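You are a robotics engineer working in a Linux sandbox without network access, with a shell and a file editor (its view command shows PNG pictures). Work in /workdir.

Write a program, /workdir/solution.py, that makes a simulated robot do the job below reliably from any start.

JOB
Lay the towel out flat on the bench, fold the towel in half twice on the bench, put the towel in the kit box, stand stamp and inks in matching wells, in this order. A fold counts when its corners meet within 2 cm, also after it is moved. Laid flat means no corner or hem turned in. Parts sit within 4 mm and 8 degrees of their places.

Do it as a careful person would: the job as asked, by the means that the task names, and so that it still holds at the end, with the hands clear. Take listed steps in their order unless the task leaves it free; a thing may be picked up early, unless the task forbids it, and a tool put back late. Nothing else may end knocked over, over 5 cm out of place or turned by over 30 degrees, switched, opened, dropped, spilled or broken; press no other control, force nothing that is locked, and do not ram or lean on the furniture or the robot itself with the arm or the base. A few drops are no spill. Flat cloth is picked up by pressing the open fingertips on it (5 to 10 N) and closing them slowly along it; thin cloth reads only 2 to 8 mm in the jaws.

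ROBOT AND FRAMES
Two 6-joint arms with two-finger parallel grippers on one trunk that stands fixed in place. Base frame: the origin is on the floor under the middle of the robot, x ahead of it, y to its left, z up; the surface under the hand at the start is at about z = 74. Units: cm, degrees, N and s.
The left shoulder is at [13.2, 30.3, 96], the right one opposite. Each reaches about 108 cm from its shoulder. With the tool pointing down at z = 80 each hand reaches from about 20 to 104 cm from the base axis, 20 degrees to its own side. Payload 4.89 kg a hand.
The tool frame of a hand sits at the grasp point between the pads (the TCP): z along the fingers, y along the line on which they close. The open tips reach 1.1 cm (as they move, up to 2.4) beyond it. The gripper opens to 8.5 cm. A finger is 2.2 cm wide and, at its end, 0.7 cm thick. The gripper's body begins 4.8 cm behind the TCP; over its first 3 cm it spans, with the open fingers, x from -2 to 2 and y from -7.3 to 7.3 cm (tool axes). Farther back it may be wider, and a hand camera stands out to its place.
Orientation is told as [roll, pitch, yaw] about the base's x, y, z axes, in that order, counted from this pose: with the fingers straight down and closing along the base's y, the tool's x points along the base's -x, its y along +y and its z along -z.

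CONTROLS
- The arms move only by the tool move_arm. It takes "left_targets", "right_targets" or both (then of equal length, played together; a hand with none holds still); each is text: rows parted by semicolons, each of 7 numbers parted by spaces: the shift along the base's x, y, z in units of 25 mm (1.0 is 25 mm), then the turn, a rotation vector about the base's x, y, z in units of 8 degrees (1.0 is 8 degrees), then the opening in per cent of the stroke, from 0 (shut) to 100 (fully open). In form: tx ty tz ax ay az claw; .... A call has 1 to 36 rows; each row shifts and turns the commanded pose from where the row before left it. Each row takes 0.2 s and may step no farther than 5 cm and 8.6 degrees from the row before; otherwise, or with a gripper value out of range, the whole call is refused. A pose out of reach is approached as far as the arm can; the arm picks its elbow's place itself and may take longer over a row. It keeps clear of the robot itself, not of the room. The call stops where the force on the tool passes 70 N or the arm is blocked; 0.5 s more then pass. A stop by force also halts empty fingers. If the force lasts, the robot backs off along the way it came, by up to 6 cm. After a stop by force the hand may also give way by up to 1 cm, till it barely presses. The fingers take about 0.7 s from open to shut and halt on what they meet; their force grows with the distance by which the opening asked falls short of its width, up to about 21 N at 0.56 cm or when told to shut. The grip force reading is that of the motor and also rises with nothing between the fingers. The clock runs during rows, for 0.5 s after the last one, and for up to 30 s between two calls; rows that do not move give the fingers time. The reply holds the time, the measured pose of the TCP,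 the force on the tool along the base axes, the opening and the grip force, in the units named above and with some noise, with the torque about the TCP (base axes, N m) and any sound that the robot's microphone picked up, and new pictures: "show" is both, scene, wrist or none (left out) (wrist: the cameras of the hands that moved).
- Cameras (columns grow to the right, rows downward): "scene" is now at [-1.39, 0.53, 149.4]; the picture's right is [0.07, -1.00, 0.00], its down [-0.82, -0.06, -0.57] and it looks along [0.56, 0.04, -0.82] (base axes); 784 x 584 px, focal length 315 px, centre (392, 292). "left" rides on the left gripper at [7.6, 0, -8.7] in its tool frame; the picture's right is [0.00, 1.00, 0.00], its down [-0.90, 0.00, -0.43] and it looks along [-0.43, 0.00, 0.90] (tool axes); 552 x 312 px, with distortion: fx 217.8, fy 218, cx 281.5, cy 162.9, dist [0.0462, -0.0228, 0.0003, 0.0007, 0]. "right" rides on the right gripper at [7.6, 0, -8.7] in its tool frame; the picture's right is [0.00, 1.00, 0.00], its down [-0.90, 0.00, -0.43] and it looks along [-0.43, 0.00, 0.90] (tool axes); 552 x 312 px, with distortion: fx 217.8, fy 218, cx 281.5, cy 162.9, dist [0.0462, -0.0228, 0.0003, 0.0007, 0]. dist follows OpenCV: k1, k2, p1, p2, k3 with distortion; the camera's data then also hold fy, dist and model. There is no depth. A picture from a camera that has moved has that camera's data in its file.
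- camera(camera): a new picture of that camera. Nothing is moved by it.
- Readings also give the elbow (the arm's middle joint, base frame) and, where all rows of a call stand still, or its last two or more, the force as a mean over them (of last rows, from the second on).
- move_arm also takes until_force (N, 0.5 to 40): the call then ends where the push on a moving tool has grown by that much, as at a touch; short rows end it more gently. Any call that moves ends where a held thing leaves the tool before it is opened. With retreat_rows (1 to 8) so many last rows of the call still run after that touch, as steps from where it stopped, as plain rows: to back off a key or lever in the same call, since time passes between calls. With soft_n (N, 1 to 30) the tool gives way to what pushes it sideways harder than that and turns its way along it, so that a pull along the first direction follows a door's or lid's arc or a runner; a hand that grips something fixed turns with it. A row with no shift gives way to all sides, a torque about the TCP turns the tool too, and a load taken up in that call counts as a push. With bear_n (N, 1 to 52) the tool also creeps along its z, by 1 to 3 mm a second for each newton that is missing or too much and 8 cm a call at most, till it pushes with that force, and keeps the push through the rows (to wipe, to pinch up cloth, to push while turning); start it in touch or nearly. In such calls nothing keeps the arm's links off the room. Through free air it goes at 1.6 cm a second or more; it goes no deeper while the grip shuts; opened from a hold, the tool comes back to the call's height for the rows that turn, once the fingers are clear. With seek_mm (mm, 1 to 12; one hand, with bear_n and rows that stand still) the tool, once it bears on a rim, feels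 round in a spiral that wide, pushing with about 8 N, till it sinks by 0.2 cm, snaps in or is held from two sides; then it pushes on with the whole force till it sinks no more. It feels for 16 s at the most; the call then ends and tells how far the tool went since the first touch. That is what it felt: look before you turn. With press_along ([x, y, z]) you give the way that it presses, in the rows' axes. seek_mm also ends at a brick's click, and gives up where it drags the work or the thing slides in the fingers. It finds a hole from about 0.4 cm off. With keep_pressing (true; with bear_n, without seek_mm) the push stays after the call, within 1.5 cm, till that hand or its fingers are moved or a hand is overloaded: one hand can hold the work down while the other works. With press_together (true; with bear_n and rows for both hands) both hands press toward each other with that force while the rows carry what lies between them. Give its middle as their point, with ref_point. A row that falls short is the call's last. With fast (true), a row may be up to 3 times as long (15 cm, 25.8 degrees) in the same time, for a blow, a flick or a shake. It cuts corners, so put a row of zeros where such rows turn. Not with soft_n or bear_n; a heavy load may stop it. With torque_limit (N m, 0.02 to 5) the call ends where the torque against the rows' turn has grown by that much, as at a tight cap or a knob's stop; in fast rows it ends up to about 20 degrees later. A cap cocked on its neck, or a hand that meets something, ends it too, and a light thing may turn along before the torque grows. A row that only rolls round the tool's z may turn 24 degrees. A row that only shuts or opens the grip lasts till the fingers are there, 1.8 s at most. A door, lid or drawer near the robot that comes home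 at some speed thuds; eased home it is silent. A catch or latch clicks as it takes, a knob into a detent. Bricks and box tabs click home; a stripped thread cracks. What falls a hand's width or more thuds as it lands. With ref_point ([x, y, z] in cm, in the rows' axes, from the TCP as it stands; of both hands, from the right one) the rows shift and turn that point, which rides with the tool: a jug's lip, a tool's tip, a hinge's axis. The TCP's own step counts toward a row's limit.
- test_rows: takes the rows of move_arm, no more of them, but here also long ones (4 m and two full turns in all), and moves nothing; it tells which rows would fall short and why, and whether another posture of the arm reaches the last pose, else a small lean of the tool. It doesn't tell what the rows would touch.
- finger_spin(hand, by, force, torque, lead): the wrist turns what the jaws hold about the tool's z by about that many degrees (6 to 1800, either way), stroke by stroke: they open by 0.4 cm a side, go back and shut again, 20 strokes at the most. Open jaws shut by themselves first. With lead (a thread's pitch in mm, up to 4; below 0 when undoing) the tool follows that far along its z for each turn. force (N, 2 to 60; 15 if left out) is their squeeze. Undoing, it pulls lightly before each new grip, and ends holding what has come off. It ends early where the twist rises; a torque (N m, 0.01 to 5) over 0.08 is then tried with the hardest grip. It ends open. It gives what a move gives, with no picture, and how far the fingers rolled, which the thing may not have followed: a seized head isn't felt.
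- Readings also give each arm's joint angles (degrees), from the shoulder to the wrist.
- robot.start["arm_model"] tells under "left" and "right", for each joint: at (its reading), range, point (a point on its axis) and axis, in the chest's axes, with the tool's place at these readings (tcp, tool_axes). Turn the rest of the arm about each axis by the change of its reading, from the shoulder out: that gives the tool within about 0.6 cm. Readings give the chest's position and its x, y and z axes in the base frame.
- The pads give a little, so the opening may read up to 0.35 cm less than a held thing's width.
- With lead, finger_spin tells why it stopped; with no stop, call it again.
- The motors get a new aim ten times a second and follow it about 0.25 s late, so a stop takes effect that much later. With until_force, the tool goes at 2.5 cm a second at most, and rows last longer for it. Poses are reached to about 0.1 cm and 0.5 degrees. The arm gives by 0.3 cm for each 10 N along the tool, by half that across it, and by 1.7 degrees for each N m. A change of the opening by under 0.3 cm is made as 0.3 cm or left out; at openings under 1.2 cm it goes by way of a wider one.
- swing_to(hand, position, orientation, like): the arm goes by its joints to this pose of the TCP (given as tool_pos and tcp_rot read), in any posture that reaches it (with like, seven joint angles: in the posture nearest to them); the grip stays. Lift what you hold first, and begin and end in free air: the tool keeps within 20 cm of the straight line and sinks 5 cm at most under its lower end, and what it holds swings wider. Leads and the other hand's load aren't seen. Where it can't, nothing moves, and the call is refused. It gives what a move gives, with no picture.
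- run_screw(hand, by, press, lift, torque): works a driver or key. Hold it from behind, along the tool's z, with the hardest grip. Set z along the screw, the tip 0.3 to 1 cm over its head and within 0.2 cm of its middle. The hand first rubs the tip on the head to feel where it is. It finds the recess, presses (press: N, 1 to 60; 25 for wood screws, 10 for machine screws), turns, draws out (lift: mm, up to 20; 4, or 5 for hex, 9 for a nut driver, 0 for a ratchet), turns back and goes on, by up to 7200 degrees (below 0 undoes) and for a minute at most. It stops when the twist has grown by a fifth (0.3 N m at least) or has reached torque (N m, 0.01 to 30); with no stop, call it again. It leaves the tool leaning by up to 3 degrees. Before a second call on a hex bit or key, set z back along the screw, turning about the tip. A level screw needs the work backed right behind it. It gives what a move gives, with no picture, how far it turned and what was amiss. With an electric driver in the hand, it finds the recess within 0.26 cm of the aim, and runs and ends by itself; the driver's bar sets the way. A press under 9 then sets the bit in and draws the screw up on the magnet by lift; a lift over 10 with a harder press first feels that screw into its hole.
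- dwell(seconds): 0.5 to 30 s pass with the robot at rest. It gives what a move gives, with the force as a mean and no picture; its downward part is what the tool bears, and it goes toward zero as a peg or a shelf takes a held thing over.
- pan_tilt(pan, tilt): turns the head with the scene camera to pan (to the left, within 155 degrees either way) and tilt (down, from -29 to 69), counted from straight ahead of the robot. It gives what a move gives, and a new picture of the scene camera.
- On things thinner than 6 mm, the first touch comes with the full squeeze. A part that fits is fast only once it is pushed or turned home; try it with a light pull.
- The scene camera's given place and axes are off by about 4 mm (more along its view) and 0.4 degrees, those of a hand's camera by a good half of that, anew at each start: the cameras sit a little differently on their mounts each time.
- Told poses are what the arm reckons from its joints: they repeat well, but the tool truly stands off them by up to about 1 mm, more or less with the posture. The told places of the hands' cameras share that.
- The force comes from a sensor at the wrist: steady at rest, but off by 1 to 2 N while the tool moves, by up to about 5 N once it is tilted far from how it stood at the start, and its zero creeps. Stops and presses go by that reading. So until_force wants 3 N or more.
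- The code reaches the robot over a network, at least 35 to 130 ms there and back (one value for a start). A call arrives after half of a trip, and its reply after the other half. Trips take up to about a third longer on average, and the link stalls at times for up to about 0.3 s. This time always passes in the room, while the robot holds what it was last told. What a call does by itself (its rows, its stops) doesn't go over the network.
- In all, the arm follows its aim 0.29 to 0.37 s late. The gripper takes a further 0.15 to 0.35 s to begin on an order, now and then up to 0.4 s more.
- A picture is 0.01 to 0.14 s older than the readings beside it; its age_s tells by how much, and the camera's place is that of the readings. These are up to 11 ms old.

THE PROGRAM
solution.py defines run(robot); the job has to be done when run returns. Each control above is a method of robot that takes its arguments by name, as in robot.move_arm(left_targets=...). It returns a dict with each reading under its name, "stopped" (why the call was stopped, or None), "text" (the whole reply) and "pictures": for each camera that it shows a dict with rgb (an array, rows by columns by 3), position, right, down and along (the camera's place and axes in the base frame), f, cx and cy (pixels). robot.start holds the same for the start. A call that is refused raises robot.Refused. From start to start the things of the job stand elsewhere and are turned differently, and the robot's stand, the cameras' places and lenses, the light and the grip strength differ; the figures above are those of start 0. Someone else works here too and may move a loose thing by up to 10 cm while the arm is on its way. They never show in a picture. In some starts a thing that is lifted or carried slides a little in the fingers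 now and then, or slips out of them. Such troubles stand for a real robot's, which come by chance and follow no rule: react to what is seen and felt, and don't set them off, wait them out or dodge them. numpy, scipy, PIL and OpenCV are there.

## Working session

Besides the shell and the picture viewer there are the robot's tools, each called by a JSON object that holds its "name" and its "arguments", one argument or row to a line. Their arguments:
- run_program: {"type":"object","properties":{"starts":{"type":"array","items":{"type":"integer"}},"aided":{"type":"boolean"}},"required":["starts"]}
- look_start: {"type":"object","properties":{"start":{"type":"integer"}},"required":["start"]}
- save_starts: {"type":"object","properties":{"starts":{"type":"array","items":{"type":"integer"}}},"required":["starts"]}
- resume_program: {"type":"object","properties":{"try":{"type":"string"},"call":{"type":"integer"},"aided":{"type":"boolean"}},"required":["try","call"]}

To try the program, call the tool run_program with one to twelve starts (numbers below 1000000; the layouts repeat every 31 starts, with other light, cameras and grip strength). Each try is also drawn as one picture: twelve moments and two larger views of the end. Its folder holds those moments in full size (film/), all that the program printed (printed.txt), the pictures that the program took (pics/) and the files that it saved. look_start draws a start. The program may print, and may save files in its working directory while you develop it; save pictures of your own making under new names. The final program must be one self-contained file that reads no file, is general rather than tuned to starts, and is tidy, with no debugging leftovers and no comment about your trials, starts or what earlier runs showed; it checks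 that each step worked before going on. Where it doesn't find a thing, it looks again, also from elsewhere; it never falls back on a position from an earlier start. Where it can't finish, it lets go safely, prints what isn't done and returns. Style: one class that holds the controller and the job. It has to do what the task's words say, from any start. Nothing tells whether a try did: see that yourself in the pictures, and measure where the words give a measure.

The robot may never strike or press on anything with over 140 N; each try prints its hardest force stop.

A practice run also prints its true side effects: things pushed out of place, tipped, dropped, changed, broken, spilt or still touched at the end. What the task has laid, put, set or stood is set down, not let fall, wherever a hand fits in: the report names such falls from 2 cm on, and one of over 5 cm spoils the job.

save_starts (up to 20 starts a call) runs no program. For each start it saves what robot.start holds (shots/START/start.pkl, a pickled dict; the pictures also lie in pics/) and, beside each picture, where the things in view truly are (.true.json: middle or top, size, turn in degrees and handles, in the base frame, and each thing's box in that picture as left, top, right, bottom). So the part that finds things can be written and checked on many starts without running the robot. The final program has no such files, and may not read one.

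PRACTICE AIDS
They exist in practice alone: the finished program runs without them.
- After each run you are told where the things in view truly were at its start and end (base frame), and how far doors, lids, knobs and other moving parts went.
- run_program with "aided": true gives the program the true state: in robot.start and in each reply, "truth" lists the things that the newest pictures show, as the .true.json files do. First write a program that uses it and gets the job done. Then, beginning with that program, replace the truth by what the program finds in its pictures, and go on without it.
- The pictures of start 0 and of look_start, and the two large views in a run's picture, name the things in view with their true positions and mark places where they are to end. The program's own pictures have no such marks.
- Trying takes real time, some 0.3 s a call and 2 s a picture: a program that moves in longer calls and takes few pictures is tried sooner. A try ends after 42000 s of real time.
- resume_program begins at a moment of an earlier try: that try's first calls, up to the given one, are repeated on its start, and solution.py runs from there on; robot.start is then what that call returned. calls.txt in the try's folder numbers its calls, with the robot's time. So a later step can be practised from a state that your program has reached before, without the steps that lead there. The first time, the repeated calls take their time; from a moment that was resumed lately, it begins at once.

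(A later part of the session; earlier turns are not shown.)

```bash
cd /workdir && cat src/60_fold.py
```

```text
    # ------------------------------------------------------------------ folding and boxing
    # Both hands pinch up the ends of a crease and lift it, so that the two halves hang side by
    # side.  Drawn along as they come down, the hems trail out evenly and lie on each other.

    def checked(self, shape, long, tolerance):
        """The outline of the folded towel, which has to be a clean rectangle of this length."""
        if min(max(self.misfit(shape, *size)) for size in permutations((long, PAD_SHORT))) > tolerance:
            raise RuntimeError("the towel's corners don't meet")
        return shape

    def crease_of(self, shape, heading, layers):
        """The line to lift an outline by, across the side that runs most nearly along a heading."""
        corners = self.box_round(shape).corners
        sides = np.roll(corners, -1, axis=0) - corners
        sides = (sides - np.roll(sides, 2, axis=0)) / 2
        heading += self.wrap(self.heading(max(sides, key=np.linalg.norm)) - heading, 90)
        length, width = ((sides @ self.toward(heading + turn)).max() for turn in (0, 90))
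        return self.crease_at(corners.mean(axis=0), heading, length, width, layers)

    def crease_at(self, centre, heading, length, width, layers):
        """The line to lift a towel by: its middle line, or its last crease once it has four layers.

        Of the depth that the towel will have behind that line, a drop hangs from the fingertips.
        """
        ahead, depth = (length / 2 - CREASE_BITES[4], length) if layers == 4 else (0.0, length / 2)
        return SimpleNamespace(middle=centre + ahead * self.toward(heading), heading=heading, layers=layers,
                               sense=int(layers == 4), span=width - 2 * GRIP_INSET, depth=depth,
                               drop=depth - CREASE_BITES[layers])

    def crease_after(self, crease, berth):
        """The next line to lift the towel by, once it is halved onto a berth."""
        centre, long, wide = self.middle_on(crease, berth), crease.depth, crease.span + 2 * GRIP_INSET
        if crease.layers == 1:
            return self.crease_at(centre, berth.heading + 90, wide, long, 2)
        return self.crease_at(centre, berth.heading, long, wide, 4)

    def middle_on(self, crease, berth):
        return berth.end + (crease.depth / 2 - crease.drop) * self.toward(berth.heading)

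    def fold_lengthwise(self, shape):
        """Fold the flat towel into a long strip.  Gives the crease for the second fold."""
        missing = self.box_round(shape).missing
        berth = self.lift_and_lay(self.crease_of(shape, self.site.angle, 1), self.pinch_ridge)
        self.find_box()
        self.mark_obstacles()
        shape = self.checked(self.find_towel(), TOWEL_LONG, ROUGH_TOLERANCE)
        crease = self.crease_of(shape, berth.heading + 90, 2)
        self.press_fold(crease)
        shape = self.checked(self.scan_strip(shape, crease), TOWEL_LONG, STRIP_TOLERANCE)
        # The fuller of the two upper corners is the one to go underneath: it is less apt to turn in.
        return self.changed(self.crease_of(shape, crease.heading, 2), sense=np.sign(missing @ [1, -1, 1, -1]))

    def scan_strip(self, shape, crease):
        """The strip's outline, seen anew from straight above both of its ends."""
        way = self.toward(crease.heading % 180)
        self.travel({hand: self.overhead(hand, crease.middle + SIDE[hand] * PAD_LONG * way,
                                         self.heading(-SIDE[hand] * way)) for hand in HANDS}, opening=STROKE)
        return self.silhouette([*map(self.picture, HANDS), *shape.pictures], shape.centre, 35, 0.1) or shape

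    def press_fold(self, crease):
        """Dab along the strip's folded side with the open fingertips, so that it stays sharp."""
        way = self.toward(crease.heading % 180)
        middle = crease.middle + (crease.span / 2 + GRIP_INSET - 1.3) * self.toward(crease.heading - 90)
        for along in DABS:
            options = {hand: list(self.dabbing_stands(hand, middle + (along + SIDE[hand] * 11.6) * way, way))
                       for hand in HANDS}
            stands = self.cheapest(options, WIDE_OPENING)
            if stands is None:
                continue
            if any(abs(stand.pose - self.pose(hand)).max() > 7.5 for hand, stand in stands.items()):
                self.travel({hand: self.raised(stand.pose, 2.3) for hand, stand in stands.items()},
                            opening=WIDE_OPENING)
            self.play({hand: [self.shifted(self.pose(hand), z=stand.pose[2] + 2.3),
                              *(self.raised(stand.pose, by) for by in (2.3, 0.6, 0, 0))]
                       for hand, stand in stands.items()}, [1, 2, 1, 1, 2])
        self.lift(HANDS, 5)

    def dabbing_stands(self, hand, point, way):
        """The poses in which both open fingertips bear on the cloth round a point."""
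        for pose in self.stances(hand, point, way, 0.0, WIDE_OPENING):
            sloping, _, upright = abs(self.turn_of(pose).as_matrix()[2])
            pose[2] += FINGERTIP_HALVES[0] * sloping - self.shortening(WIDE_OPENING) * upright + 0.08
            yield SimpleNamespace(pose=pose, cost=np.hypot(*pose[4:6]) + abs(pose - self.pose(hand))[3:].sum() / 2)

    def fold_across(self, crease):
        """Fold the strip in half.  Gives the crease to carry it by."""
        berth = self.lift_and_lay(crease, self.pinch_ruck)
        return self.crease_of(self.checked(self.find_towel(36), PAD_LONG, PAD_TOLERANCE), berth.heading, 4)

    def box_towel(self, crease):
        """Lift the folded towel by its last crease into the bay, and see that it lies inside."""
        self.find_box()
        self.lift_and_lay(crease, self.pinch_crease)
        self.find_box()
        shape = self.checked(self.find_towel(36), PAD_LONG, PAD_TOLERANCE)
        if self.depth_in_bay(shape.outline).min() < -1.0:
            raise RuntimeError("the towel hangs over the wall of the box")

    def lift_and_lay(self, crease, grasp):
        """Take the towel by a crease and lay it on the handiest berth, which is given back."""
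        plan = self.plan_lift(crease)
        self.pick_up(plan, grasp)
        self.fly(plan)
        self.release_ridge()
        return plan.berth

    def berths_for(self, crease):
        """Places to lay a crease, the handiest first."""
        if crease.layers == 4:
            return self.berths_in_bay()
        berths = [*self.berths_at_brink(crease), *self.berths_by_box(crease), *self.berths_on_bench(crease)]
        return sorted(berths, key=lambda berth: berth.trouble)[:15]

    def berths_in_bay(self):
        """The ways into the bay: over a wall, or else straight down."""
        return [SimpleNamespace(end=self.box.bay + BAY_REACH * way, heading=self.heading(way),
                                floor=TRAY_Z, profile=OVER_WALL[skip:], trouble=6.0 * skip + self.drift(way))
                for skip in (0, 1) for way in (-self.box.along, self.box.along)]

    def drift(self, way):
        """What speaks against drawing cloth over the box's wall this way: the box follows a little."""
        return max((self.box.centre - self.box_home) @ way, 0) ** 2

    def berths_at_brink(self, crease):
        """Berths onto which the towel is drawn over the near edge of the bench."""
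        out, brink = self.bench.edges[2]
        if -brink < BRINK_ROOM:
            return []
        ends = (brink - crease.drop - 3.0) * out + np.outer(np.arange(-60, 60), self.leftward(out))
        return self.rated(crease, ends, self.heading(-out), OVER_BRINK, crease.drop - 1)

    def berths_by_box(self, crease):
        """Berths onto which the strip is drawn out of the bay, over a wall."""
        for way, half in zip((self.box.along, self.box.across), BAY_HALVES * (crease.layers == 2)):
            if half:
                ends = self.box.bay + np.outer([half + crease.drop + 4.0], way)
                yield from self.rated(crease, ends, self.heading(way), OVER_WALL, crease.drop - 2, 1 + self.drift(way))

    def berths_on_bench(self, crease):
        """Berths with no edge before them, where the lowest layer is apt to end a little short."""
        ends = self.bench.grid.points[::3, ::3, :2].reshape(-1, 2)
        ends = ends[(np.linalg.norm(ends - crease.middle, axis=1) < 45) & (self.elbow_room(ends) > 0)]
        for turn in range(-180, 180, 15):
            trouble = 3.0 * crease.layers + (self.wrap(turn, 180) / (90 * crease.layers)) ** 2
            yield from self.rated(crease, ends, crease.heading + turn, WITH_SWING, crease.drop + 12, trouble)

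    def rated(self, crease, ends, heading, profile, run, trouble=0.0):
        """The berth at the best of these ends, by its room over a run and its reach; if there is one."""
        way, along = self.toward(heading), self.toward(heading + 90)
        patch = (PATCH * [run + 2, crease.span + 2 * GRIP_INSET] - [run / 2 - 1, 0]) @ [way, along]
        again = self.crease_after(crease, SimpleNamespace(end=ends, heading=heading)).middle
        margins = [self.elbow_room(ends[:, None] + patch).min(axis=1) - 2.5]
        for hand, arm in self.arms.items():
            own = ends + SIDE[hand] * along[1] * crease.span / 2 * along - arm.base[:2]
            spans = np.linalg.norm([own, own - run * way], axis=2)
            margins += [*0.6 * (100 - spans), *0.6 * (spans - 32),
                        0.5 * (92 - np.linalg.norm(again - arm.base[:2], axis=1))]
        trouble += (np.exp(-0.6 * np.array(margins)).sum(axis=0)
                    + np.linalg.norm(ends - run * way - crease.middle, axis=1) / 300)
        best = trouble.argmin()
        if margins[0][best] > -2:
            yield SimpleNamespace(end=ends[best], heading=heading, floor=BENCH_Z, profile=profile,
                                  trouble=trouble[best])

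    @staticmethod
    def strain(hold):
        return sum(grip.cost for grip in hold.values())

    def holds_on(self, crease):
        """The ways for both hands to stand on the ends of a crease, the most upright first."""
        line, holds = np.array([*crease.middle, BENCH_Z + 1.0, crease.heading, 0.0]), []
        for side in (1, -1):
            ways = [[list(self.leanings(hand, SimpleNamespace(offset=side * SIDE[hand] * crease.span / 2,
                                                              turn=turn, pose=None), line))
                     for turn in (-90, 90)] for hand in HANDS]
            holds += [self.cheapest(dict(zip(HANDS, options)), RIDGE_OPENING) for options in product(*ways)]
        return sorted(filter(None, holds), key=self.strain)

    def leanings(self, hand, grip, line):
        """The ways to hold one end of a line (x, y, z, heading, wished tilt) after the grip's last pose.

        The fingers lean along the line, nearly as they pinched it, and tilt round it.
        """
        way = self.toward(line[3])
        along = self.leftward(way)
        if grip.pose is None:
            before = []
            options = [dict(lean=lean, pinched=lean, tilt=0, cost=(lean / 20) ** 2) for lean in range(-35, 36, 7)]
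        else:
            before = [grip.pose]
            options = [dict(lean=grip.pinched + bend, tilt=tilt,
                            cost=(bend / 12) ** 2 + ((tilt - line[4]) / (45 - abs(line[4]) / 2)) ** 2 + ((tilt - grip.tilt) / 70) ** 2)
                       for bend, tilt in product((0, -9, 9, -18, 18), grip.tilt + np.arange(-30, 31, 10))]
        for option in options:
            upright = self.at(line[:2] + grip.offset * along, line[2], line[3] + grip.turn, option["lean"] * along)
            tilting = self.turn_of(self.at(line, 0.0, 0.0, -option["tilt"] * way))
            pose = self.unwound(hand, self.pose_of(upright[:3], tilting * self.turn_of(upright)))
            if self.manageable(hand, pose, *before):
                yield self.changed(grip, pose=pose, **option)

    def flight(self, crease, berth, turn):
        """The lines by which a crease rises, turns by this much on its way, and lands on a berth."""
        way, heading = self.toward(berth.heading), crease.heading + turn
        sense = np.sign(way @ self.toward(heading))
        landing = [[*berth.end - (back * crease.drop + more_back) * way,
                    berth.floor + up * crease.drop + more_up, heading, sense * tilt]
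                   for back, more_back, up, more_up, tilt in berth.profile]
        count = int(max(abs(turn) / 22, self.gap(crease.middle, landing[0]) / 14)) + 1
        lines = np.linspace([*crease.middle, 0.0, crease.heading, 0.0], landing[0], 4 * count + 1)
        under = lines[:, :2] + np.multiply.outer(np.linspace(-0.5, 0.5, 7) * crease.span, self.toward(lines[:, 3] + 90).T)
        lines[:, 2] = ndimage.maximum_filter1d(self.ground(under, 3.5).max(axis=0), 7) + crease.drop + 2
        return np.vstack([lines[::4], landing])

    def plan_lift(self, crease):
        plan = self.easiest_lift(crease, 60.0, crease.layers < 4)
        if plan is None:
            raise RuntimeError("the two hands can't carry the towel from where it lies")
        return plan

    def easiest_lift(self, crease, budget, look_ahead):
        """The way to lift and lay a crease that is easiest, counting the lift to follow; or None."""
        best, firsts = None, self.holds_on(crease)
        for berth in self.berths_for(crease):
            for plan in self.flights(crease, berth, firsts, budget):
                if look_ahead and plan.cost < budget:
                    sequel = self.easiest_lift(self.crease_after(crease, berth), min(budget - plan.cost, 25.0), False)
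                    plan.cost += sequel.cost if sequel else 25.0
                if plan.cost < budget:
                    best, budget = plan, 0.9 * plan.cost - 0.3
        return best

    def flights(self, crease, berth, firsts, budget):
        """The series of holds that take a crease to a berth.

        Their sense is 1 if the half that lies ahead of the crease comes to lie underneath, else -1.
        """
        turns = {sense: self.wrap(berth.heading - crease.heading + 90 * (1 - sense)) for sense in (1, -1)}
        for (sense, turn), first in product(turns.items(), firsts):
            holds, lines = [first], self.flight(crease, berth, turn)
            cost = berth.trouble + 2 * self.strain(first) + (turn / 120) ** 2 + 4.0 * (sense == -crease.sense)
            cost += 2.0 * (lines[:, 2].max() > TRAY_Z + STAMP_HEIGHT + crease.drop)
            while cost < budget and len(holds) <= len(lines) and abs(turn) < 150:
                holds.append(self.cheapest({hand: list(self.leanings(hand, grip, lines[len(holds) - 1]))
                                            for hand, grip in holds[-1].items()}, 1.0))
                cost += self.strain(holds[-1]) / 3 if holds[-1] else np.inf
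            if cost < budget and len(holds) > len(lines):
                yield SimpleNamespace(cost=cost, holds=holds, crease=crease, berth=berth, sense=sense)

    def pick_up(self, plan, grasp):
        stands = {hand: grip.pose for hand, grip in plan.holds[0].items()}
        self.travel({hand: self.aside(hand, stand) for hand, stand in stands.items()}, opening=RIDGE_OPENING)
        self.go({hand: [self.shifted(stand, z=BENCH_Z + 7)] for hand, stand in stands.items()})
        grasp(stands, self.toward(plan.crease.heading))

    def fly(self, plan):
        """Lift the crease that the hands have pinched, and lay it on its berth."""
        height = max(BENCH_Z + 6, *(self.pose(hand)[2] + 1 for hand in HANDS))
        self.go({hand: [self.shifted(grip.pose, z=height)] for hand, grip in plan.holds[0].items()}, step=1.0)
        if min(map(self.width, HANDS)) < FIRM:
            raise RuntimeError("a hand has not got hold of the towel")
        paths = {hand: np.array([hold[hand].pose for hold in plan.holds]) for hand in HANDS}
        stretch = TAUTNESS / 2 * (paths["left"] - paths["right"]) * [1, 1, 0, 0, 0, 0]
        paths = {hand: path + SIDE[hand] * stretch for hand, path in paths.items()}
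        count = len(plan.berth.profile)
        self.carry({hand: path[1:-count] for hand, path in paths.items()}, step=2.0, ease=6)
        self.towel_near = self.middle_on(plan.crease, plan.berth)
        land = self.swing_down if plan.berth.profile is WITH_SWING else self.draw_down
        land({hand: path[-count:] for hand, path in paths.items()})

    def swing_down(self, paths):
        """Swing the hems back as they come down: landing upright, the lowest would turn under."""
        swings = {hand: [high + (low - high) * [ahead, ahead, down, ahead, ahead, ahead] for ahead, down in SWING]
                  for hand, (high, low, *_) in paths.items()}
        self.carry({hand: [paths[hand][0], swing[0]] for hand, swing in swings.items()}, step=1.6, ease=5)
        self.play({hand: self.pose(hand) + swing[1:] - swing[0] for hand, swing in swings.items()},
                  [1] * (len(SWING) - 1), fast=True)
        self.draw_down({hand: path[2:] for hand, path in paths.items()})

    def draw_down(self, paths):
        self.carry(paths, step=1.6, ease=3)

    def aside(self, hand, pose):
        """A pose above this one, and well away from the other hand."""
        return self.at(pose[:2] + 12 * self.unit(self.parked(hand)[:2] - self.parked(OTHER[hand])[:2]),
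                       BENCH_Z + 13, pose[3], pose[4:6] / 2)

    def pinch_ridge(self, poses, way, opening=RIDGE_OPENING):
        """Press the open fingertips on the cloth and gather it up between them."""
        self.go({hand: [self.shifted(pose, z=BENCH_Z + 2.5)] for hand, pose in poses.items()}, opening=opening)
        self.settle(poses)
        self.stroke(dict.fromkeys(poses, 0 * way), 0.0, RIDGE_FORCE, (4, 9, 3))

    def pinch_crease(self, poses, way):
        """Pin all four layers down with one finger, and sweep the crease up to it with the other."""
        opening = CREASE_BITES[4] + 1.0
        roll = self.roll_over(PAD_THICKNESS, opening)
        poses = {hand: pose + [*opening / 2 * way, 0, 0, *-roll * way] for hand, pose in poses.items()}
        self.go({hand: [self.shifted(pose, z=BENCH_Z + 3)] for hand, pose in poses.items()}, opening=opening)
        self.settle(poses)
        self.stroke(dict.fromkeys(poses, way), 0.0, RIDGE_FORCE, (4, 9, 3), PAD_THICKNESS)

    def pinch_ruck(self, poses, way):
        """Pinch up both layers of a halved towel; grip anew where they are not shut flat in the jaws."""
        def astray():
            return [hand for hand in HANDS if not FOURFOLD < self.width(hand) < WEDGED]

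        self.pinch_ridge(poses, way, WIDE_OPENING)
        for height in (5.0, 2.2):
            if astray():
                self.go({hand: [self.shifted(pose, z=BENCH_Z + height)] for hand, pose in poses.items()}, step=1.2)
        for height in (1.3, 0.8, 2.0, 0.8):
            for hand in astray():
                self.set_jaws([hand], 2.4)
                self.go({hand: [self.shifted(poses[hand], z=BENCH_Z + height)]})
                self.set_jaws([hand], 0.0)
        if astray():
            raise RuntimeError("a hand has not got hold of both layers")

    def release_ridge(self):
        """Open both hands, draw them back along the fingers, and part them."""
        self.set_jaws(HANDS, 1.8)
        poses = {hand: self.pose(hand) for hand in HANDS}
        self.move({hand: [pose - [*5.5 * self.fingers_of(pose), 0, 0, 0], self.aside(hand, pose)]
                   for hand, pose in poses.items()}, step=2.5)
```

```bash
cd /workdir && cat src/50_towel_hold.py
```

```text
    # ------------------------------------------------------------------ handling cloth

    def plan_grips(self, tips, bite=BITES[0], held=None):
        """The best way to pinch a tip with each of these hands, beside those `held`; or None."""
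        options = {hand: list(self.grips_on(hand, tip, bite)) for hand, tip in tips.items()}
        options.update({hand: [grip] for hand, grip in (held or {}).items()})
        return self.cheapest(options, bite + 0.8)

    def grips_on(self, hand, tip, bite):
        """The ways to pinch a tip that leave the wrist free to turn it as far as planned.

        One finger stands on the cloth and the other sweeps the tip toward it.
        """
        now, hem = self.pose(hand)[3], tip.hem
        for swing in (0, 15, -15, 30, -30, 42, -42):
            out = self.toward(self.heading(tip.out) + swing)
            across, turns, slant = self.leftward(out), np.zeros(2), 0.0
            if hem:
                slant = np.clip(np.degrees(np.arcsin(SIDE[hand] * out @ hem.left)), 0, 60)
                turns += hem.turn + self.wrap(self.heading(hem.out) - self.heading(out))
                turns[1] += hem.way * SIDE[hand] * slant
            inset = 2.2 * np.sin(np.radians(swing)) * min(abs(swing) / 45, 1)
            middle = tip.point + inset * across - (bite - 0.8) / 2 * out
            for pose in self.stances(hand, middle, out, 2.0, bite + 0.8):
                twist = abs(self.posture(hand, pose).twist + turns).max()
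                if twist < WRIST_RANGE:
                    cost = (abs(swing) / 30 + (np.hypot(*pose[4:6]) / 30) ** 2 + twist / 600
                            + abs(pose[3] - now) / 900)
                    yield SimpleNamespace(pose=pose, out=out, bite=bite, cost=cost, tip=tip, slant=slant,
                                          hung_yaw=pose[3] + turns[0], last_yaw=pose[3] + turns[1])

    def was_laid(self, tip):
        return any(self.gap(tip.point, place) < 6.5 for place in self.laid)

    def stances(self, hand, middle, out, roll, opening, ways=(1,)):
        """The poses that set both fingertips on the bench round a point, one further `out`.

        They lean across the jaws, away from the arm's base (way 1) or toward it (way -1).
        """
        feet = middle + np.outer((-1, 0, 1), (opening / 2 + 0.4) * out)
        if self.footing(feet) < 1.7:
            return
        outward = self.leftward(out)
        outward *= np.sign(outward @ (middle - self.arms[hand].base[:2]))
        for yaw, way in product(self.heading(out) + np.array([-90, 90]), ways):
            lean, across = 0 if way > 0 else 7, way * outward
            while lean < MAX_LEAN:
                heel = min(lean / 12, 1.0) * across
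                pose = self.at(middle + heel, BENCH_Z, yaw, lean * across - roll * out)
                easy = self.comfortable(hand, self.shifted(pose, z=BENCH_Z + 2))
                if easy and self.headroom(pose, opening) > 0.5:
                    yield self.unwound(hand, pose)
                lean += 7 if easy or way < 0 or not lean else 2

    def close_up(self, grips):
        """For each hand, a closer look at the tip that it is about to pinch."""
        poses = {hand: self.viewpoint(hand, grip.tip.point - grip.tip.out, 22, [grip.pose[3]])
                 for hand, grip in grips.items()}
        self.travel(poses, over=BENCH_Z + 8, opening=STROKE)
        return {hand: self.same_tip(self.silhouette([self.picture(hand)], grip.tip.point, 13, 0.07),
                                    grip.tip) for hand, grip in grips.items()}

    def same_tip(self, shape, tip, within=4.0):
        """A tip seen before, moved to where a closer view shows it."""
        tips = [other for other in (self.tips_of(shape) if shape else [])
                if self.gap(other.point, tip.point) < within and other.out @ tip.out > 0.2]
        if not tips:
            raise RuntimeError("the towel is not where it was")
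        same = min(tips, key=lambda other: other.blunt + self.gap(other.point, tip.point) / 3)
        return self.changed(tip, point=same.point, out=tip.out if same.out @ tip.out > 0.85 else same.out)

    def pinch(self, grips, thickness=0.0):
        """Press the open fingertips on the cloth and shut them, the inner one staying in place."""
        self.touch_down({hand: grip.pose for hand, grip in grips.items()},
                        {hand: grip.bite + 0.8 for hand, grip in grips.items()})
        force, rows = (10, 10) if thickness else (8, 7)
        self.stroke({hand: grip.out for hand, grip in grips.items()}, 0.0, force, (4, rows, 3),
                    thickness)
        self.lift(grips, 1.5, step=1.0)

    def touch_down(self, poses, openings):
        """Bring the hands over these poses and lower each until its fingertips rest there."""
        self.opening.update(openings)
        self.travel({hand: self.shifted(pose, z=BENCH_Z + 2.8) for hand, pose in poses.items()},
                    over=BENCH_Z + 9)
        self.settle(poses)

    def settle(self, poses):
        for hand, pose in poses.items():
            self.move({hand: [self.shifted(pose, z=BENCH_Z - 1.2)]}, step=0.4, ease=1, until_force=3.5)

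    def stroke(self, ways, opening, force, timing, thickness=0.0):
        """Bear on the cloth and move the jaws, one finger staying put and one going its way.

        `timing` counts the rows before, during and after the jaws' motion.
        """
        before, during, after = timing
        rows = {}
        for hand, way in ways.items():
            widths = np.linspace(self.opening[hand], opening, during + 1)
            widths = np.pad(widths, (before, after), "edge")
            shifts = widths / 2 - 0.005 * (-1) ** np.arange(len(widths))
            sinking = self.shortening(np.maximum(widths, widths[0]))
            changes = np.column_stack([np.outer(shifts, way), -sinking, 0 * widths,
                                       -np.outer(self.roll_over(thickness, widths), way)])
            rows[hand] = self.rows_along(hand, self.pose(hand) + changes - changes[0])
            rows[hand][:, 6] = 100 * widths[1:] / STROKE
            self.opening[hand] = opening
        self.send(rows, bear_n=force)

    @staticmethod
    def roll_over(step, opening):
        """The roll that sets the outer fingertip lower than the inner one by this step."""
        return np.minimum(np.degrees(step / (opening + 0.7)), 16 * abs(step))

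    @staticmethod
    def shortening(opening):
        """How far the fingertips draw back as the jaws open."""
        return 1.3 * (np.maximum(opening, 0) / STROKE) ** 2.5

    def lift(self, hands, by, **options):
        return self.move({hand: [self.raised(self.pose(hand), by)] for hand in hands}, **options)

    def holding(self):
        return [hand for hand in HANDS if self.opening[hand] == 0 and self.width(hand) > 0.06]

    def carry(self, paths, **options):
        """A move with cloth in the hands, which must still be there afterwards."""
        self.go(paths, **options)
        if set(paths) - set(self.holding()):
            raise RuntimeError("the towel slipped from a hand")

    def laying_pose(self, hand, point, z, yaw, out):
        """A pose for setting an edge down with the fingers sloping along the cloth."""
        other, now = OTHER[hand], self.posture(hand, self.pose(hand)).twist
        beside = self.shifted(self.risen(other, z), point - self.pose(hand)[:2], z)
        for slope in (35, 28, 20, 10, 0):
            pose = self.leaned(hand, self.at(point, z, yaw, -slope * out))
            twist = now + self.wrap(self.posture(hand, pose).twist - now)
            excess = twist - np.clip(twist, -WRIST_RANGE, WRIST_RANGE)
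            pose[3] -= excess
            if (abs(excess) < 12 and not self.posture(hand, pose).cramped
                    and not self.overhang(hand, self.shifted(pose, 2.5 * out))
                    and self.room_between({hand: pose, other: beside}) > ARM_GAP
                    and min(self.headroom(self.shifted(pose, by), 1.6) for by in (0, 2 * out)) > 0.7):
                break
        return pose

    def release(self, outs, draw=3.5):
        """Open the hands and draw them out from under the cloth."""
        self.set_jaws(outs, 1.6)
        poses = {hand: self.pose(hand) for hand in outs}
        self.move({hand: [self.shifted(pose, (draw - 1) * outs[hand], pose[2] + 0.5),
                          self.shifted(pose, draw * outs[hand], pose[2] + 3),
                          self.at(pose[:2] + draw * outs[hand], BENCH_Z + 8, pose[3])]
                   for hand, pose in poses.items()}, step=2.5)
        self.shake_off(outs)

    def release_corners(self, hem, ahead):
        """Let go of two laid corners; one whose tip is doubled under is left standing."""
        outs = {hand: self.toward(self.pose(hand)[3] + 90) for hand in HANDS}
        outs = {hand: hem.way * np.sign(out @ ahead) * out for hand, out in outs.items()}
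        self.laid = [self.pose(hand)[:2] + 1.3 * outs[hand] for hand in HANDS]
        tucked = [hand for hand in HANDS if self.width(hand) > DOUBLED and hem.way == hem.side]
        if tucked:
            self.move({hand: [self.at(self.pose(hand)[:2] + 0.7 * outs[hand], BENCH_Z + 0.5,
                                      self.pose(hand)[3])] for hand in tucked})
        self.release({hand: out * (hand not in tucked) for hand, out in outs.items()})

    def shake_off(self, hands):
        """Open wide before rising, so that no cloth stays draped on a finger."""
        self.set_jaws(hands, STROKE)
        self.lift(hands, 5)

    def put_down(self):
        """Lower whatever cloth is held onto a free part of the bench and take the hands away."""
        hands = self.holding()
        if len(hands) == 2 and self.pose("right")[2] > BENCH_Z + 20:
            self.set_jaws([hands.pop()], STROKE)
        paths = {hand: [self.shifted(self.pose(hand), z=BENCH_Z + 3)] for hand in hands}
        if len(hands) == 1 and self.pose(hands[0])[2] > BENCH_Z + 20:
            pose, points = self.pose(hands[0]), self.bench.grid.points[..., :2]
            cost = np.linalg.norm(points - pose[:2], axis=2)
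            cost += 9 * np.maximum(14 - np.minimum(self.bench.clear, self.bench.inside), 0)
            for hand in {"left", *hands}:
                cost += 9 * np.maximum(np.linalg.norm(points - self.arms[hand].base[:2], axis=2) - 90, 0)
            above = self.at(points.reshape(-1, 2)[cost.argmin()], BENCH_Z + 50, pose[3])
            paths = {hands[0]: [above, self.shifted(above, z=BENCH_Z + 4)]}
            self.towel_near = above[:2]
            self.make_way(hands[0], paths[hands[0]])
        if hands:
            self.move(paths, step=3.0, ease=6)
        self.set_jaws(HANDS, 3.0)
        self.move({hand: [self.risen(hand, BENCH_Z + 8)] for hand in HANDS})
        self.shake_off(HANDS)

    # ------------------------------------------------------------------ laying the towel flat

    def lay_flat(self):
        """Work on the towel until its outline is the whole rectangle, and give that outline.

        What is folded on top is scooped outward; what is tucked under comes on top when the
        towel is turned over.
        """
        areas, tolerance = [], 0.95
        for _ in range(30):
            try:
                shape = self.find_towel()
                if self.lies_open(shape):
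                    shape, flat = self.smooth_out(shape, tolerance)
                    if flat:
                        return shape
                    tolerance = min(tolerance + 0.05, 1.3)
                areas.append(shape.area)
                stuck = len(areas) > 4 and max(areas[-4:]) < 1.03 * max(areas[:-4])
                pairs = [] if stuck and shape.area < 0.9 * TOWEL_AREA else self.likely_pairs(shape)
                if (pairs and pairs[0].doubt < 3 and not self.best_pair(pairs[:1])
                        and any(self.tug(shape, tip) for tip in pairs[0].ends)):
                    continue
                grips = self.best_pair(pairs)
                if grips:
                    self.spread(grips)
                else:
                    areas = []
                    self.draw_out(shape)
            except RuntimeError:
                self.put_down()
        raise RuntimeError("the towel would not lie flat")

    def lies_open(self, shape):
        sides, corners = self.misfit(shape, TOWEL_SHORT, TOWEL_LONG)
        return sides < 3.6 and corners < 4.2

    def draw_out(self, shape):
        """Take the likeliest corner in the left hand and trail the towel out from it."""
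        def cost(grip):
            return (grip.tip.angle / 30 + 0.3 * grip.cost + 2 * self.misses_at(grip.tip)
                    - self.gap(grip.tip.point, shape.centre) / 8)

        grips = [grip for tip in self.tips_of(shape) if self.clearance(tip.point) > 1.5
                 for grip in self.grips_on("left", tip, BITES[0])]
        if grips:
            self.take({"left": min(grips, key=cost)}, (3.4, 4.2, 5.4))
            self.trail()
        else:
            self.fetch(shape)

    def fetch(self, shape):
        """Take the towel by its middle and set it down where its corners can be got at."""
        grips = [SimpleNamespace(hand=hand, pose=pose, out=out, bite=6.0)
                 for hand in HANDS for out in self.toward(np.arange(0, 180, 30)).T
                 for pose in self.stances(hand, shape.centre, out, 0.0, 6.8)]
        grip = min(grips, key=lambda grip: np.hypot(*grip.pose[4:6]) + abs(grip.pose[3]) / 30, default=None)
        if grip is None:
            raise RuntimeError("the towel is out of reach")
        self.make_way(grip.hand, [grip.pose, self.raised(grip.pose, 45)])
        self.pinch({grip.hand: grip})
        self.lift([grip.hand], 45, step=3.0)
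        self.put_down()

    def misses_at(self, tip):
        return sum(self.gap(tip.point, point) < 3 for point in self.misses)

    def take(self, grips, bites=BITES):
        """Look closely and pinch, again where a hand gets no firm hold.  Gives the grips made."""
        held = {}
        for bite in bites:
            self.misses += [grip.tip.point for hand, grip in grips.items() if hand not in held]
            tips = self.close_up({hand: grip for hand, grip in grips.items() if hand not in held})
            grips = self.plan_grips(tips, bite, held) or self.plan_grips(
                {hand: self.changed(tip, point=tip.point - tip.out) for hand, tip in tips.items()}, bite, held)
            if grips is None:
                self.misses += 3 * [tip.point for tip in tips.values()]
                break
            self.pinch({hand: grips[hand] for hand in tips})
            held = {hand: grip for hand, grip in grips.items() if self.width(hand) > FIRM}
            if len(held) == len(grips):
                self.misses = []
                return grips
            self.release({hand: grip.out for hand, grip in grips.items() if hand not in held})
        raise RuntimeError("a corner could not be pinched")

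    def trail(self):
        """Let the towel hang from the left hand, then lay it in a line toward the right one."""
        def merit(line):
            spans = {hand: np.linalg.norm(line - arm.base[:2], axis=1)
                     for hand, arm in self.arms.items()}
            room = np.minimum(self.clearance(line), self.on_bench(line) + 1) - TRAIL_WIDTHS
            return 0.25 * self.gap(line[0], line[-1]) + min(
                2, room.min(), 90 - spans["left"][0], 95 - spans["left"][-1], 95 - spans["right"][-1])

        heads = [self.on_site(ahead, left) for ahead in (-9, -4, 1, 6) for left in (-29, -25, -21)]
        ways = [length * self.toward(self.site.angle + turn)
                for turn in (90, 80, 100, 70, 110, 60, 50) for length in (57, 52, 46)]
        tail, *_, head = max((np.linspace(head + way, head, len(TRAIL_WIDTHS))
                              for way in ways for head in heads), key=merit)
        start = self.pose("left")
        yaw = start[3] + np.clip(self.wrap(self.heading(head - tail) + 90 - start[3], 180), -60, 60)
        yaw = np.clip(yaw, -130, 110)
        high = BENCH_Z + TOWEL_DIAGONAL + 8
        rise = [self.shifted(start, z=high), self.at(tail, high, yaw), self.at(tail, high - 8, yaw)]
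        self.make_way("left", rise + [self.at(head, BENCH_Z + 1.5, yaw)])
        self.carry({"left": rise}, step=4.0, ease=6)
        self.carry({"left": [self.at(head, BENCH_Z + 1.5, yaw)]}, step=3.0, ease=5)
        self.release({"left": self.unit(head - tail)})
        self.towel_near, self.laid = self.site.centre, [head]

    def plan_pair(self, tips, way):
        """Grips on the two ends of what may be a hem, to lay it near or far; or None."""
        left = self.unit(tips["left"].point - tips["right"].point)
        ahead = -self.leftward(left)
        side = FAR if (tips["left"].out + tips["right"].out) @ ahead > 0 else NEAR
        hem = SimpleNamespace(left=left, out=side * ahead, side=side, way=way,
                              turn=self.wrap(self.heading(self.site.left) - self.heading(left)))
        return self.plan_grips({hand: self.changed(tip, hem=hem) for hand, tip in tips.items()})

    def doubt(self, shape, first, second):
        """How unlikely two tips are to be the ends of a long hem or, less useful, of a diagonal."""
        span, share = self.gap(first.point, second.point), shape.area / TOWEL_AREA
        beside = (shape.outline - first.point) @ self.leftward(self.unit(second.point - first.point))
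        as_hem = (max(TOWEL_LONG - 4 - span, 3 * (span - TOWEL_LONG - 0.5), 0) / 4
                  + max(min(beside.max(), -beside.min()) - 3, 0) / (16 if share > 0.5 else 6)
                  + 1.6 * (0.7 - self.runs_with_weave(shape, first.point, second.point))
                  + 2 * (share < 0.33))
        as_diagonal = 1.7 + 2 * (share > 0.5) + max(TOWEL_DIAGONAL - 7 - span, 0) / 4
        return min(as_hem, as_diagonal) + sum(0.8 * tip.blunt + 0.2 * self.misses_at(tip)
                                              for tip in (first, second))

    def likely_pairs(self, shape):
        """Pairs of tips to spread the towel by, the most promising first; rather not those just laid."""
        pairs, wide_open = [], shape.area > 0.65 * TOWEL_AREA
        for ends in combinations([tip for tip in self.tips_of(shape) if tip.angle < 147], 2):
            first, second = (tip.point for tip in ends)
            if (self.gap(first, second) > TOWEL_SHORT + 3
                    or wide_open and abs((first - second) @ self.site.left) > TOWEL_SHORT - 2):
                nearness = (shape.centre - (first + second) / 2) @ self.site.ahead
                doubt = self.doubt(shape, *ends) + wide_open * nearness / 20
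                pairs.append(SimpleNamespace(ends=ends, doubt=doubt + 1.5 * all(map(self.was_laid, ends))))
        return sorted(pairs, key=lambda pair: pair.doubt)

    def best_pair(self, pairs):
        """Grips on the most promising pair of tips that the hands can take; or None."""
        best, least = None, 4.5
        for pair in pairs:
            for left, right in permutations(pair.ends):
                if pair.doubt > least or self.unit(left.point - right.point) @ self.site.left < -0.2:
                    continue
                grips = self.plan_pair({"left": left, "right": right}, NEAR)
                if grips:
                    cost = pair.doubt + 0.1 * sum(grip.cost for grip in grips.values())
                    if cost < least:
                        best, least = grips, cost
        return best

    def tug(self, shape, tip):
        """Draw a tip toward the site if no hand has room or reach for it.  True if that was done."""
        reach = min(self.gap(tip.point, arm.base) for arm in self.arms.values())
        if (self.elbow_room(tip.point + tip.out) > 3 and reach < 95) or self.misses_at(tip) > 1:
            return False
        self.misses.append(tip.point)
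        way = self.unit(self.site.centre - tip.point)
        for depth, share, hand in product((13, 9), (0.0, 0.5, 1.0), HANDS):
            track = tip.point + depth * self.unit((1 - share) * way - share * tip.out) + np.outer((0, 6), way)
            if (cv2.pointPolygonTest(np.float32(shape.outline), tuple(track[0]), True) > 3
                    and self.elbow_room(track).min() > 3 and self.shove({hand: track})):
                return True
        return False

    def tauten(self, most, shares):
        """Draw the hands apart until the cloth pulls.  Gives the span at which it is just taut."""
        across = (self.pose("left") - self.pose("right"))[:2]
        extra = most * self.unit(across) - across
        self.move({hand: [self.shifted(self.pose(hand), SIDE[hand] * share * extra)]
                   for hand, share in shares.items()},
                  step=0.4 * max(shares.values()) ** 1.5, ease=1, until_force=3)
        return self.gap(*map(self.pose, HANDS)) - 1.2

    def spread(self, grips):
        """Hang the towel from two corners, pull it taut, and lay it on the site."""
        grips = self.take(grips)
        hem, starts = grips["left"].tip.hem, {hand: self.pose(hand) for hand in HANDS}
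        span = self.gap(*starts.values()) - 1.5
        aside, paths = min(span - TOWEL_LONG + 5, 0) / 2, {}
        for hand, grip in grips.items():
            hung = self.at(self.on_site(0, aside + SIDE[hand] * span / 2), BENCH_Z, grip.hung_yaw)
            paths[hand] = self.arc(starts[hand], hung, ((0.2, 20), (1, TOWEL_SHORT + 4)))
        self.carry(paths, step=3.5, ease=6)
        span = self.tauten(TOWEL_DIAGONAL, {"left": 1.0, "right": 0.0})
        if self.holding() == ["left"] or (span < TOWEL_SHORT and len(self.holding()) == 2):
            self.set_jaws(["right"], STROKE)
            self.trail()
            return
        berth = self.berth(grips, span)
        self.fling(grips, span, berth)
        for hand, grip in grips.items():
            places = berth.middle + SIDE[hand] * np.outer(np.arange(span / 2, 12, -0.5), berth.left)
            out = -self.toward(self.heading(berth.ahead) - SIDE[hand] * grip.slant)
            place = next((place for place in places if self.elbow_room(place + 3 * out) > 2.6), places[-1])
            last = self.laying_pose(hand, place, BENCH_Z + 1.0, grip.last_yaw + berth.turn, out)
            paths[hand] = self.arc(self.pose(hand), last, ((0.89, 3.0), (1, 1.0)))
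        self.carry(paths, step=2.5, ease=3)
        self.release_corners(hem, berth.ahead)
        self.towel_near = self.site.centre
        if span < TOWEL_LONG and hem.side == FAR:
            self.iron([SimpleNamespace(point=place, size=1.0, out=self.unit(SIDE[hand] * berth.left - berth.ahead))
                       for hand, place in zip(HANDS, self.laid)])

    def berth(self, grips, span):
        """Where to lay the line between the hands: a hem on the site, a diagonal where it has room."""
        def placed(drop, turn=0, ahead=0, left=0):
            angle = self.site.angle + turn
            return SimpleNamespace(middle=self.on_site(ahead, left) + (PAD_SHORT - drop) * self.toward(angle),
                                   ahead=self.toward(angle), left=self.toward(angle + 90), turn=turn, drop=drop)

        def trouble(berth):
            margins = []
            for hand, grip in grips.items():
                tips = berth.middle + [SIDE[hand] * (span / 2 + 2.5) * berth.left,
                                       SIDE[hand] * 9 * berth.left + berth.drop * berth.ahead]
                twist = self.posture(hand, self.at(tips[0], BENCH_Z, 0.0)).twist + grip.last_yaw + berth.turn
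                margins += [*self.elbow_room(tips) - 4, (WRIST_RANGE - abs(twist)) / 2,
                            *0.6 * (102 - np.linalg.norm(tips - self.arms[hand].base[:2], axis=1))]
            return np.exp(-0.6 * np.array(margins)).sum() + abs(berth.turn) / 60

        if span < TOWEL_LONG:
            return placed(TOWEL_SHORT - 2.2)
        return min((placed(TOWEL_AREA / TOWEL_DIAGONAL, *change)
                    for change in product(range(-28, 15, 7), range(-6, 10, 3), range(-6, 10, 3))), key=trouble)

    def fling(self, grips, span, berth):
        """Swing the hanging towel out and back down, so that its free hem lands trailing."""
        reach = min(berth.drop + 6.5, self.bench.depth - 8 - berth.middle @ self.bench.back)
        paths = {}
        for hand, grip in grips.items():
            place = berth.middle + reach * berth.ahead + SIDE[hand] * (span - 0.6) / 2 * berth.left
            farthest = self.allowed(hand, self.at(place, BENCH_Z + berth.drop + 4.3, grip.hung_yaw + berth.turn))
            paths[hand] = [self.raised(self.shifted(farthest, ahead * berth.ahead), up) for ahead, up in FLING]
        self.carry({hand: path[:1] for hand, path in paths.items()}, step=3.0, ease=5)
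        self.play({hand: self.pose(hand) + path[1:] - path[0] for hand, path in paths.items()},
                  [1] * (len(FLING) - 1), fast=True)
```

```bash
cd /workdir && cat dev/r.py dev/v.sh dev/x.py dev/gaps.py dev/save.py; cat dev/build.sh
```

```text
OPS='j.box_towel(j.fold_across(strip()))'
_log=log
def log(*a):
    _log(*a)
    if str(a[0])[:4] in('>> K','>> V','>> P'): print(' '.join(map(str,a))[3:])
@resumed
def run(j):
    j.limit=5000; T0=time.time(); j.picture('scene'); j.towel_near=np.array(j.truth['towel']['centre'][:2])
    def strip():
        shape=j.find_towel(); j.inner=np.isin(range(4),INNER[j.key]); return j.crease_of(shape,j.heading(shape.centre-C_(j)[:,:2].mean(0))+90,2)
    exec(OPS,dict(globals(),**locals()))
INNER={'080_start25:110': [0, 1], '080_start13:276': [2, 3], '080_start11:119': [0, 1], '080_start5:112': [0, 1]}
def landing(j,c,code):
    p=j.plan_lift(c); j.press_fold(c); j.pick_up(p,j.pinch_ruck); way=j.toward(p.berth.heading)
    def land(paths):
        paths={h:np.array([j.shifted(q,-9*way) for q in v]) for h,v in paths.items()}
        def K(tag):
            m=(j.pose('left')+j.pose('right'))[:3]/2; k=C_(j)[j.order]-m; L=-k[:,2] if tag=='hang' else -k[:,:2]@way
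            print(tag,j.n,'len',F_(L-L[1:3].mean()),'(%.1f)'%L[1:3].mean(),'y',F_(abs(k[:,:2]@j.leftward(way))),'z',F_(k[:,2]+m[2]-74.1),*[j.width(h) for h in HANDS])
        def P(h,d,z,tilt):
            q=paths[h][-1]; T=j.turn_of(j.at(q,0,0,-(tilt-abs(p.holds[-1][h].tilt))*way))
            return j.unwound(h,j.pose_of(j.shifted(q,d*way,74+z)[:3],T*j.turn_of(q)))
        def to(*steps): j.carry({h:[P(h,*s) for s in steps] for h in HANDS},step=1.6,ease=3); K(str(steps[-1]))
        def swing():
            j.draw_down=lambda paths:None; j.swing_down(paths); K('swung')
        def up(): j.carry({h:[v[1],v[0]] for h,v in paths.items()},step=2.2,ease=6); K('hang')
        K('hang'); exec(code,dict(globals(),**locals()))
    j.fly(p,land); j.release_ridge(); K_(j,'see')
RUCK=''; OFF=0
def _ruck(j,P,way):
    if not RUCK: return KitJob.pinch_ruck(j,P,way)
    hem=j.leftward(way); a,b=sorted(HANDS,key=lambda h:P[h][:2]@hem); k0=C_(j)[j.order][:,:2]-(P[a]+P[b])[:2]/2; print('off %.2f'%(k0@way).mean())
    def K(tag): k=C_(j)[j.order][:,:2]-(P[a]+P[b])[:2]/2; print(tag,j.n,'dx',F_(abs(k@way)-abs(k0@way)),'dy',F_((k-k0)@hem),'top %.1f'%(j.truth['towel']['top_z']-74),j.width(a),j.width(b))
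    def first(op=4.6): j.pinch_ridge({a:P[a]},way,op); K('first')
    def both(op=4.6): j.pinch_ridge(P,way,op); K('both')
    def to(za,zb,inb=0,op=None):
        if op: j.set_jaws([b],op)
        j.go({a:[j.shifted(P[a],z=74+za)],b:[j.shifted(P[b],-inb*hem,74+zb)]},step=1.2); K('to')
    def spread(o0,o1,f=4):
        j.set_jaws([b],o0); j.settle({b:P[b]}); K('down'); j.stroke({b:0*way},o1,f,(1,5,2)); K('spread')
    def shut(): j.set_jaws([b],0.); K('shut')
    def clear():
        for z in (2.0,1.4,.9,.6):
            for h in HANDS:
                if j.width(h)>.6: j.picture(h); j.set_jaws([h],2.4); j.go({h:[j.shifted(P[h],z=74+z)]}); j.picture(h); j.set_jaws([h],0.); K('clear')
    def pic(): j.picture(b)
    exec(RUCK,dict(globals(),**locals()))
Dev.pinch_ruck=_ruck
def quick(j,c):
    p=j.plan_lift(c); j.press_fold(c); j.pick_up(p,j.pinch_ruck); j.fly(p,j.swing_down); K_(j,'see')
def edge(j,c,prof=((1,7,1,2,0),(1,6,.45,0,0),(1,-5,0,7.5,20),(0,8,0,2.5,30),(0,0,0,2,30))):
    e=j.truth['bench_top']['top'][0]-41.8 if 'bench_top' in j.truth else -j.bench.edges[2][1]; print('edge',e,j.bench.edges[2])
    j.berths_on_bench=lambda c:[SimpleNamespace(end=np.array([e+c.drop+3,y]),heading=0.,floor=74.,profile=prof,trouble=0) for y in(j.box.centre[1]+30,j.box.centre[1]+40)]
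    p=j.plan_lift(c); j.press_fold(c); j.pick_up(p,j.pinch_ruck); j.fly(p,j.draw_down); K_(j,'see'); j.release_ridge(); K_(j,'see')
#!/bin/bash
cd /workdir; echo "$1" > dev/v.py; dev/build.sh dev/harness.py dev/gaps.py dev/saved.py dev/r.py dev/v.py; date +%T
AGAIN=400
@guarded
def run(j):
    j.survey(); log('>> @site',j.site.centre,j.site.angle)
    try:
        while j.state['time']<AGAIN:
            j.phase=''; shape=j.lay_flat(); log('>> FLAT',j.n,'%d'%j.state['time'])
            try: folds(j,shape)
            except RuntimeError as e:
                log('>> ERR',j.n,str(e)[:100]); j.phase=''; j.put_down()
    except Late: log('>> ERR late')
    for name in('stamp',*INKS):
        n=j.n
        try: j.seat(name); j.done.append(name); r='ok'
        except RuntimeError as e: r=str(e)[:80]
        t=[v for k,v in j.truth.items() if name in k][0]; b=j.truth['kit box']; d=np.subtract(t['centre'],b['centre'])[:2]; u=j.toward(b['yaw']+90)
        log('>> PART',name,n,j.n,'%d'%j.state['time'],r,'off %.2f %.2f'%(d@u-dict(stamp=11,red=5.2,yellow=-.2,green=-5.5,blue=-10.9)[name],d@j.leftward(u)+10.87),t['centre'][2],t['tilt'],round(j.wrap(t['yaw']-b['yaw'],90)))
class Late(Exception): pass
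def _limited(self,*a):
    if self.state['time']>(800 if self.phase else 620): raise Late()
around('find_towel',_limited)
Dev.limit=1100

Dev.phase=''; ROUGH_TOLERANCE=STRIP_TOLERANCE=PAD_TOLERANCE=9; Dev.inner=None
F_=lambda v:' '.join('%4.1f'%x for x in v)
def C_(j): return np.array(j.truth['towel']['own_corners'])
def K_(j,tag):
    if 'towel' not in j.truth: return
    k=C_(j); p=j.plan; c=p.crease
    if j.phase=='f1':
        w=j.toward(p.berth.heading); A=np.array([[*w,0],[*j.leftward(w),0],[0,0,1]]); D=(k[::-1]-k)[j.inner]; s=str(r1(D@A.T)).replace(' ',''); D=D[None]
    else:
        k=k[j.order]; D=k[:,None]-k[None]; m=(j.pose('left')+j.pose('right'))/2
        if tag=='hang': u=j.unit((j.pose('left')-m)[:2]); q=np.c_[m[2]-k[:,2],abs((k[:,:2]-m[:2])@u)+8.6]
        else:
            o,w=(c.middle,j.toward(c.heading)) if tag in('pin','start') else (p.berth.end,j.toward(p.berth.heading)); q=abs((k[:,:2]-o)@np.c_[w,j.leftward(w)])+[0,8.6]
        d=q-q.mean(0); d=q-q[1:3].mean(0); s='len %s out %s at %s'%(F_(d[:,0]),F_(d[:,1]),F_(q[1:3].mean(0)))+(' z '+F_(k[:,2]-74.1) if tag!='hang' else '')
    log('>> K',j.phase+'.'+tag,j.n,s,'| %.1f/%.1f'%(np.linalg.norm(D[...,:2],axis=2).max(),np.linalg.norm(D,axis=2).max()),'| top',round(j.truth['towel']['top_z']-74,1),'w',*[j.width(h) for h in HANDS])
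def around(name,pre=None,post=None):
    f=getattr(Dev,name)
    def wrapper(self,*a,**k):
        if pre: pre(self,*a)
        r=f(self,*a,**k)
        if post: post(self,r,*a)
        return r
    setattr(Dev,name,wrapper)
I_=lambda v:str(np.round(v).astype(int).tolist()).replace(' ','')
def _pick(j,p,grasp):
    c=p.crease; j.phase={1:'f1',2:'f2',4:'bx'}[c.layers]; j.plan=p; j.leg=0; H=p.holds
    log('>> PLAN '+{5:'brink',4:'wall',3:'swing'}[len(p.berth.profile)]+' %s>%s c%.1f sense %d/%d span %.1f drop %.1f'%(r1([*c.middle,c.heading]),I_([*p.berth.end,p.berth.heading]),p.cost,p.sense,c.sense,c.span,c.drop),*[I_([H[0][h].turn,H[0][h].lean,H[-1][h].lean,H[-1][h].tilt]) for h in HANDS])
    if 'towel' in j.truth:
        j.picture('scene'); under=(C_(j)[:,:2]-c.middle)@j.toward(c.heading)*p.sense>0
        if c.layers==1: j.inner=under
        if c.layers==2: j.order=[int(np.argmax((j.inner==i)&(under==b))) for i,b in((0,1),(1,1),(1,0),(0,0))]; K_(j,'start')
around('pick_up',_pick,lambda j,*a:j.phase!='f1' and K_(j,'pin'))
def _post(j,*a):
    if j.phase in('f2','bx') and j.leg==0: K_(j,'hang')
    j.leg=1
around('carry',None,_post)
def _seen(j,s,*a):
    K_(j,'see'); b=j.box_round(s); j.keep('shape%03d'%j.n,dict(tag=j.phase,outline=s.outline,cut=s.cut,truth=j.truth.get('towel'),end=j.plan.berth.end,heading=j.plan.berth.heading))
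    if b: log('>> V',j.phase,j.n,'sides',F_(b.sides),'miss',F_(b.missing),'stray %.1f'%b.stray,'area %.0f'%s.area,'cut',s.cut.sum(),*(['depth %.1f'%j.depth_in_bay(s.outline).min()] if j.phase=='bx' else []))
around('checked',_seen)
def folds(j,shape):
    j.call('pan_tilt',pan=j.heading(j.site.centre+j.box.centre),tilt=48.)
    j.box_towel(j.fold_across(j.fold_lengthwise(shape))); log('>> BOXED',j.n,round(j.state['time']))
# usage: save.py run:call ...  -> dev/saved.py
import sys,pickle,glob,zlib,base64,numpy as np
sys.path.insert(0,'dev'); from t5 import recs
out={}
for a in sys.argv[1:]:
    run,n=a.split(':'); n=int(n)
    st=[r for r in recs('runs/'+run) if r[0]==n][0][2]
    fs=sorted(glob.glob(f'runs/{run}/ctx*.pkl')); f=([f for f in fs if int(f[-7:-4])<=n] or fs[:1])[-1]
    c=pickle.load(open(f,'rb')); b=c['bench']; b.grid=None; b.inside=np.float16(np.round(b.inside*8)/8); b.clear=np.float16(np.round(b.clear*8)/8)
    out[a]=(st,c)
open('dev/saved.py','w').write('SAVED=%r\n'%base64.b64encode(zlib.compress(pickle.dumps(out),9)))
#!/bin/bash
# usage: build.sh [wrapper files]
cd /workdir; cat src/*.py > dev/core.py; cat dev/core.py "$@" > solution.py; python3 -m py_compile solution.py
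```

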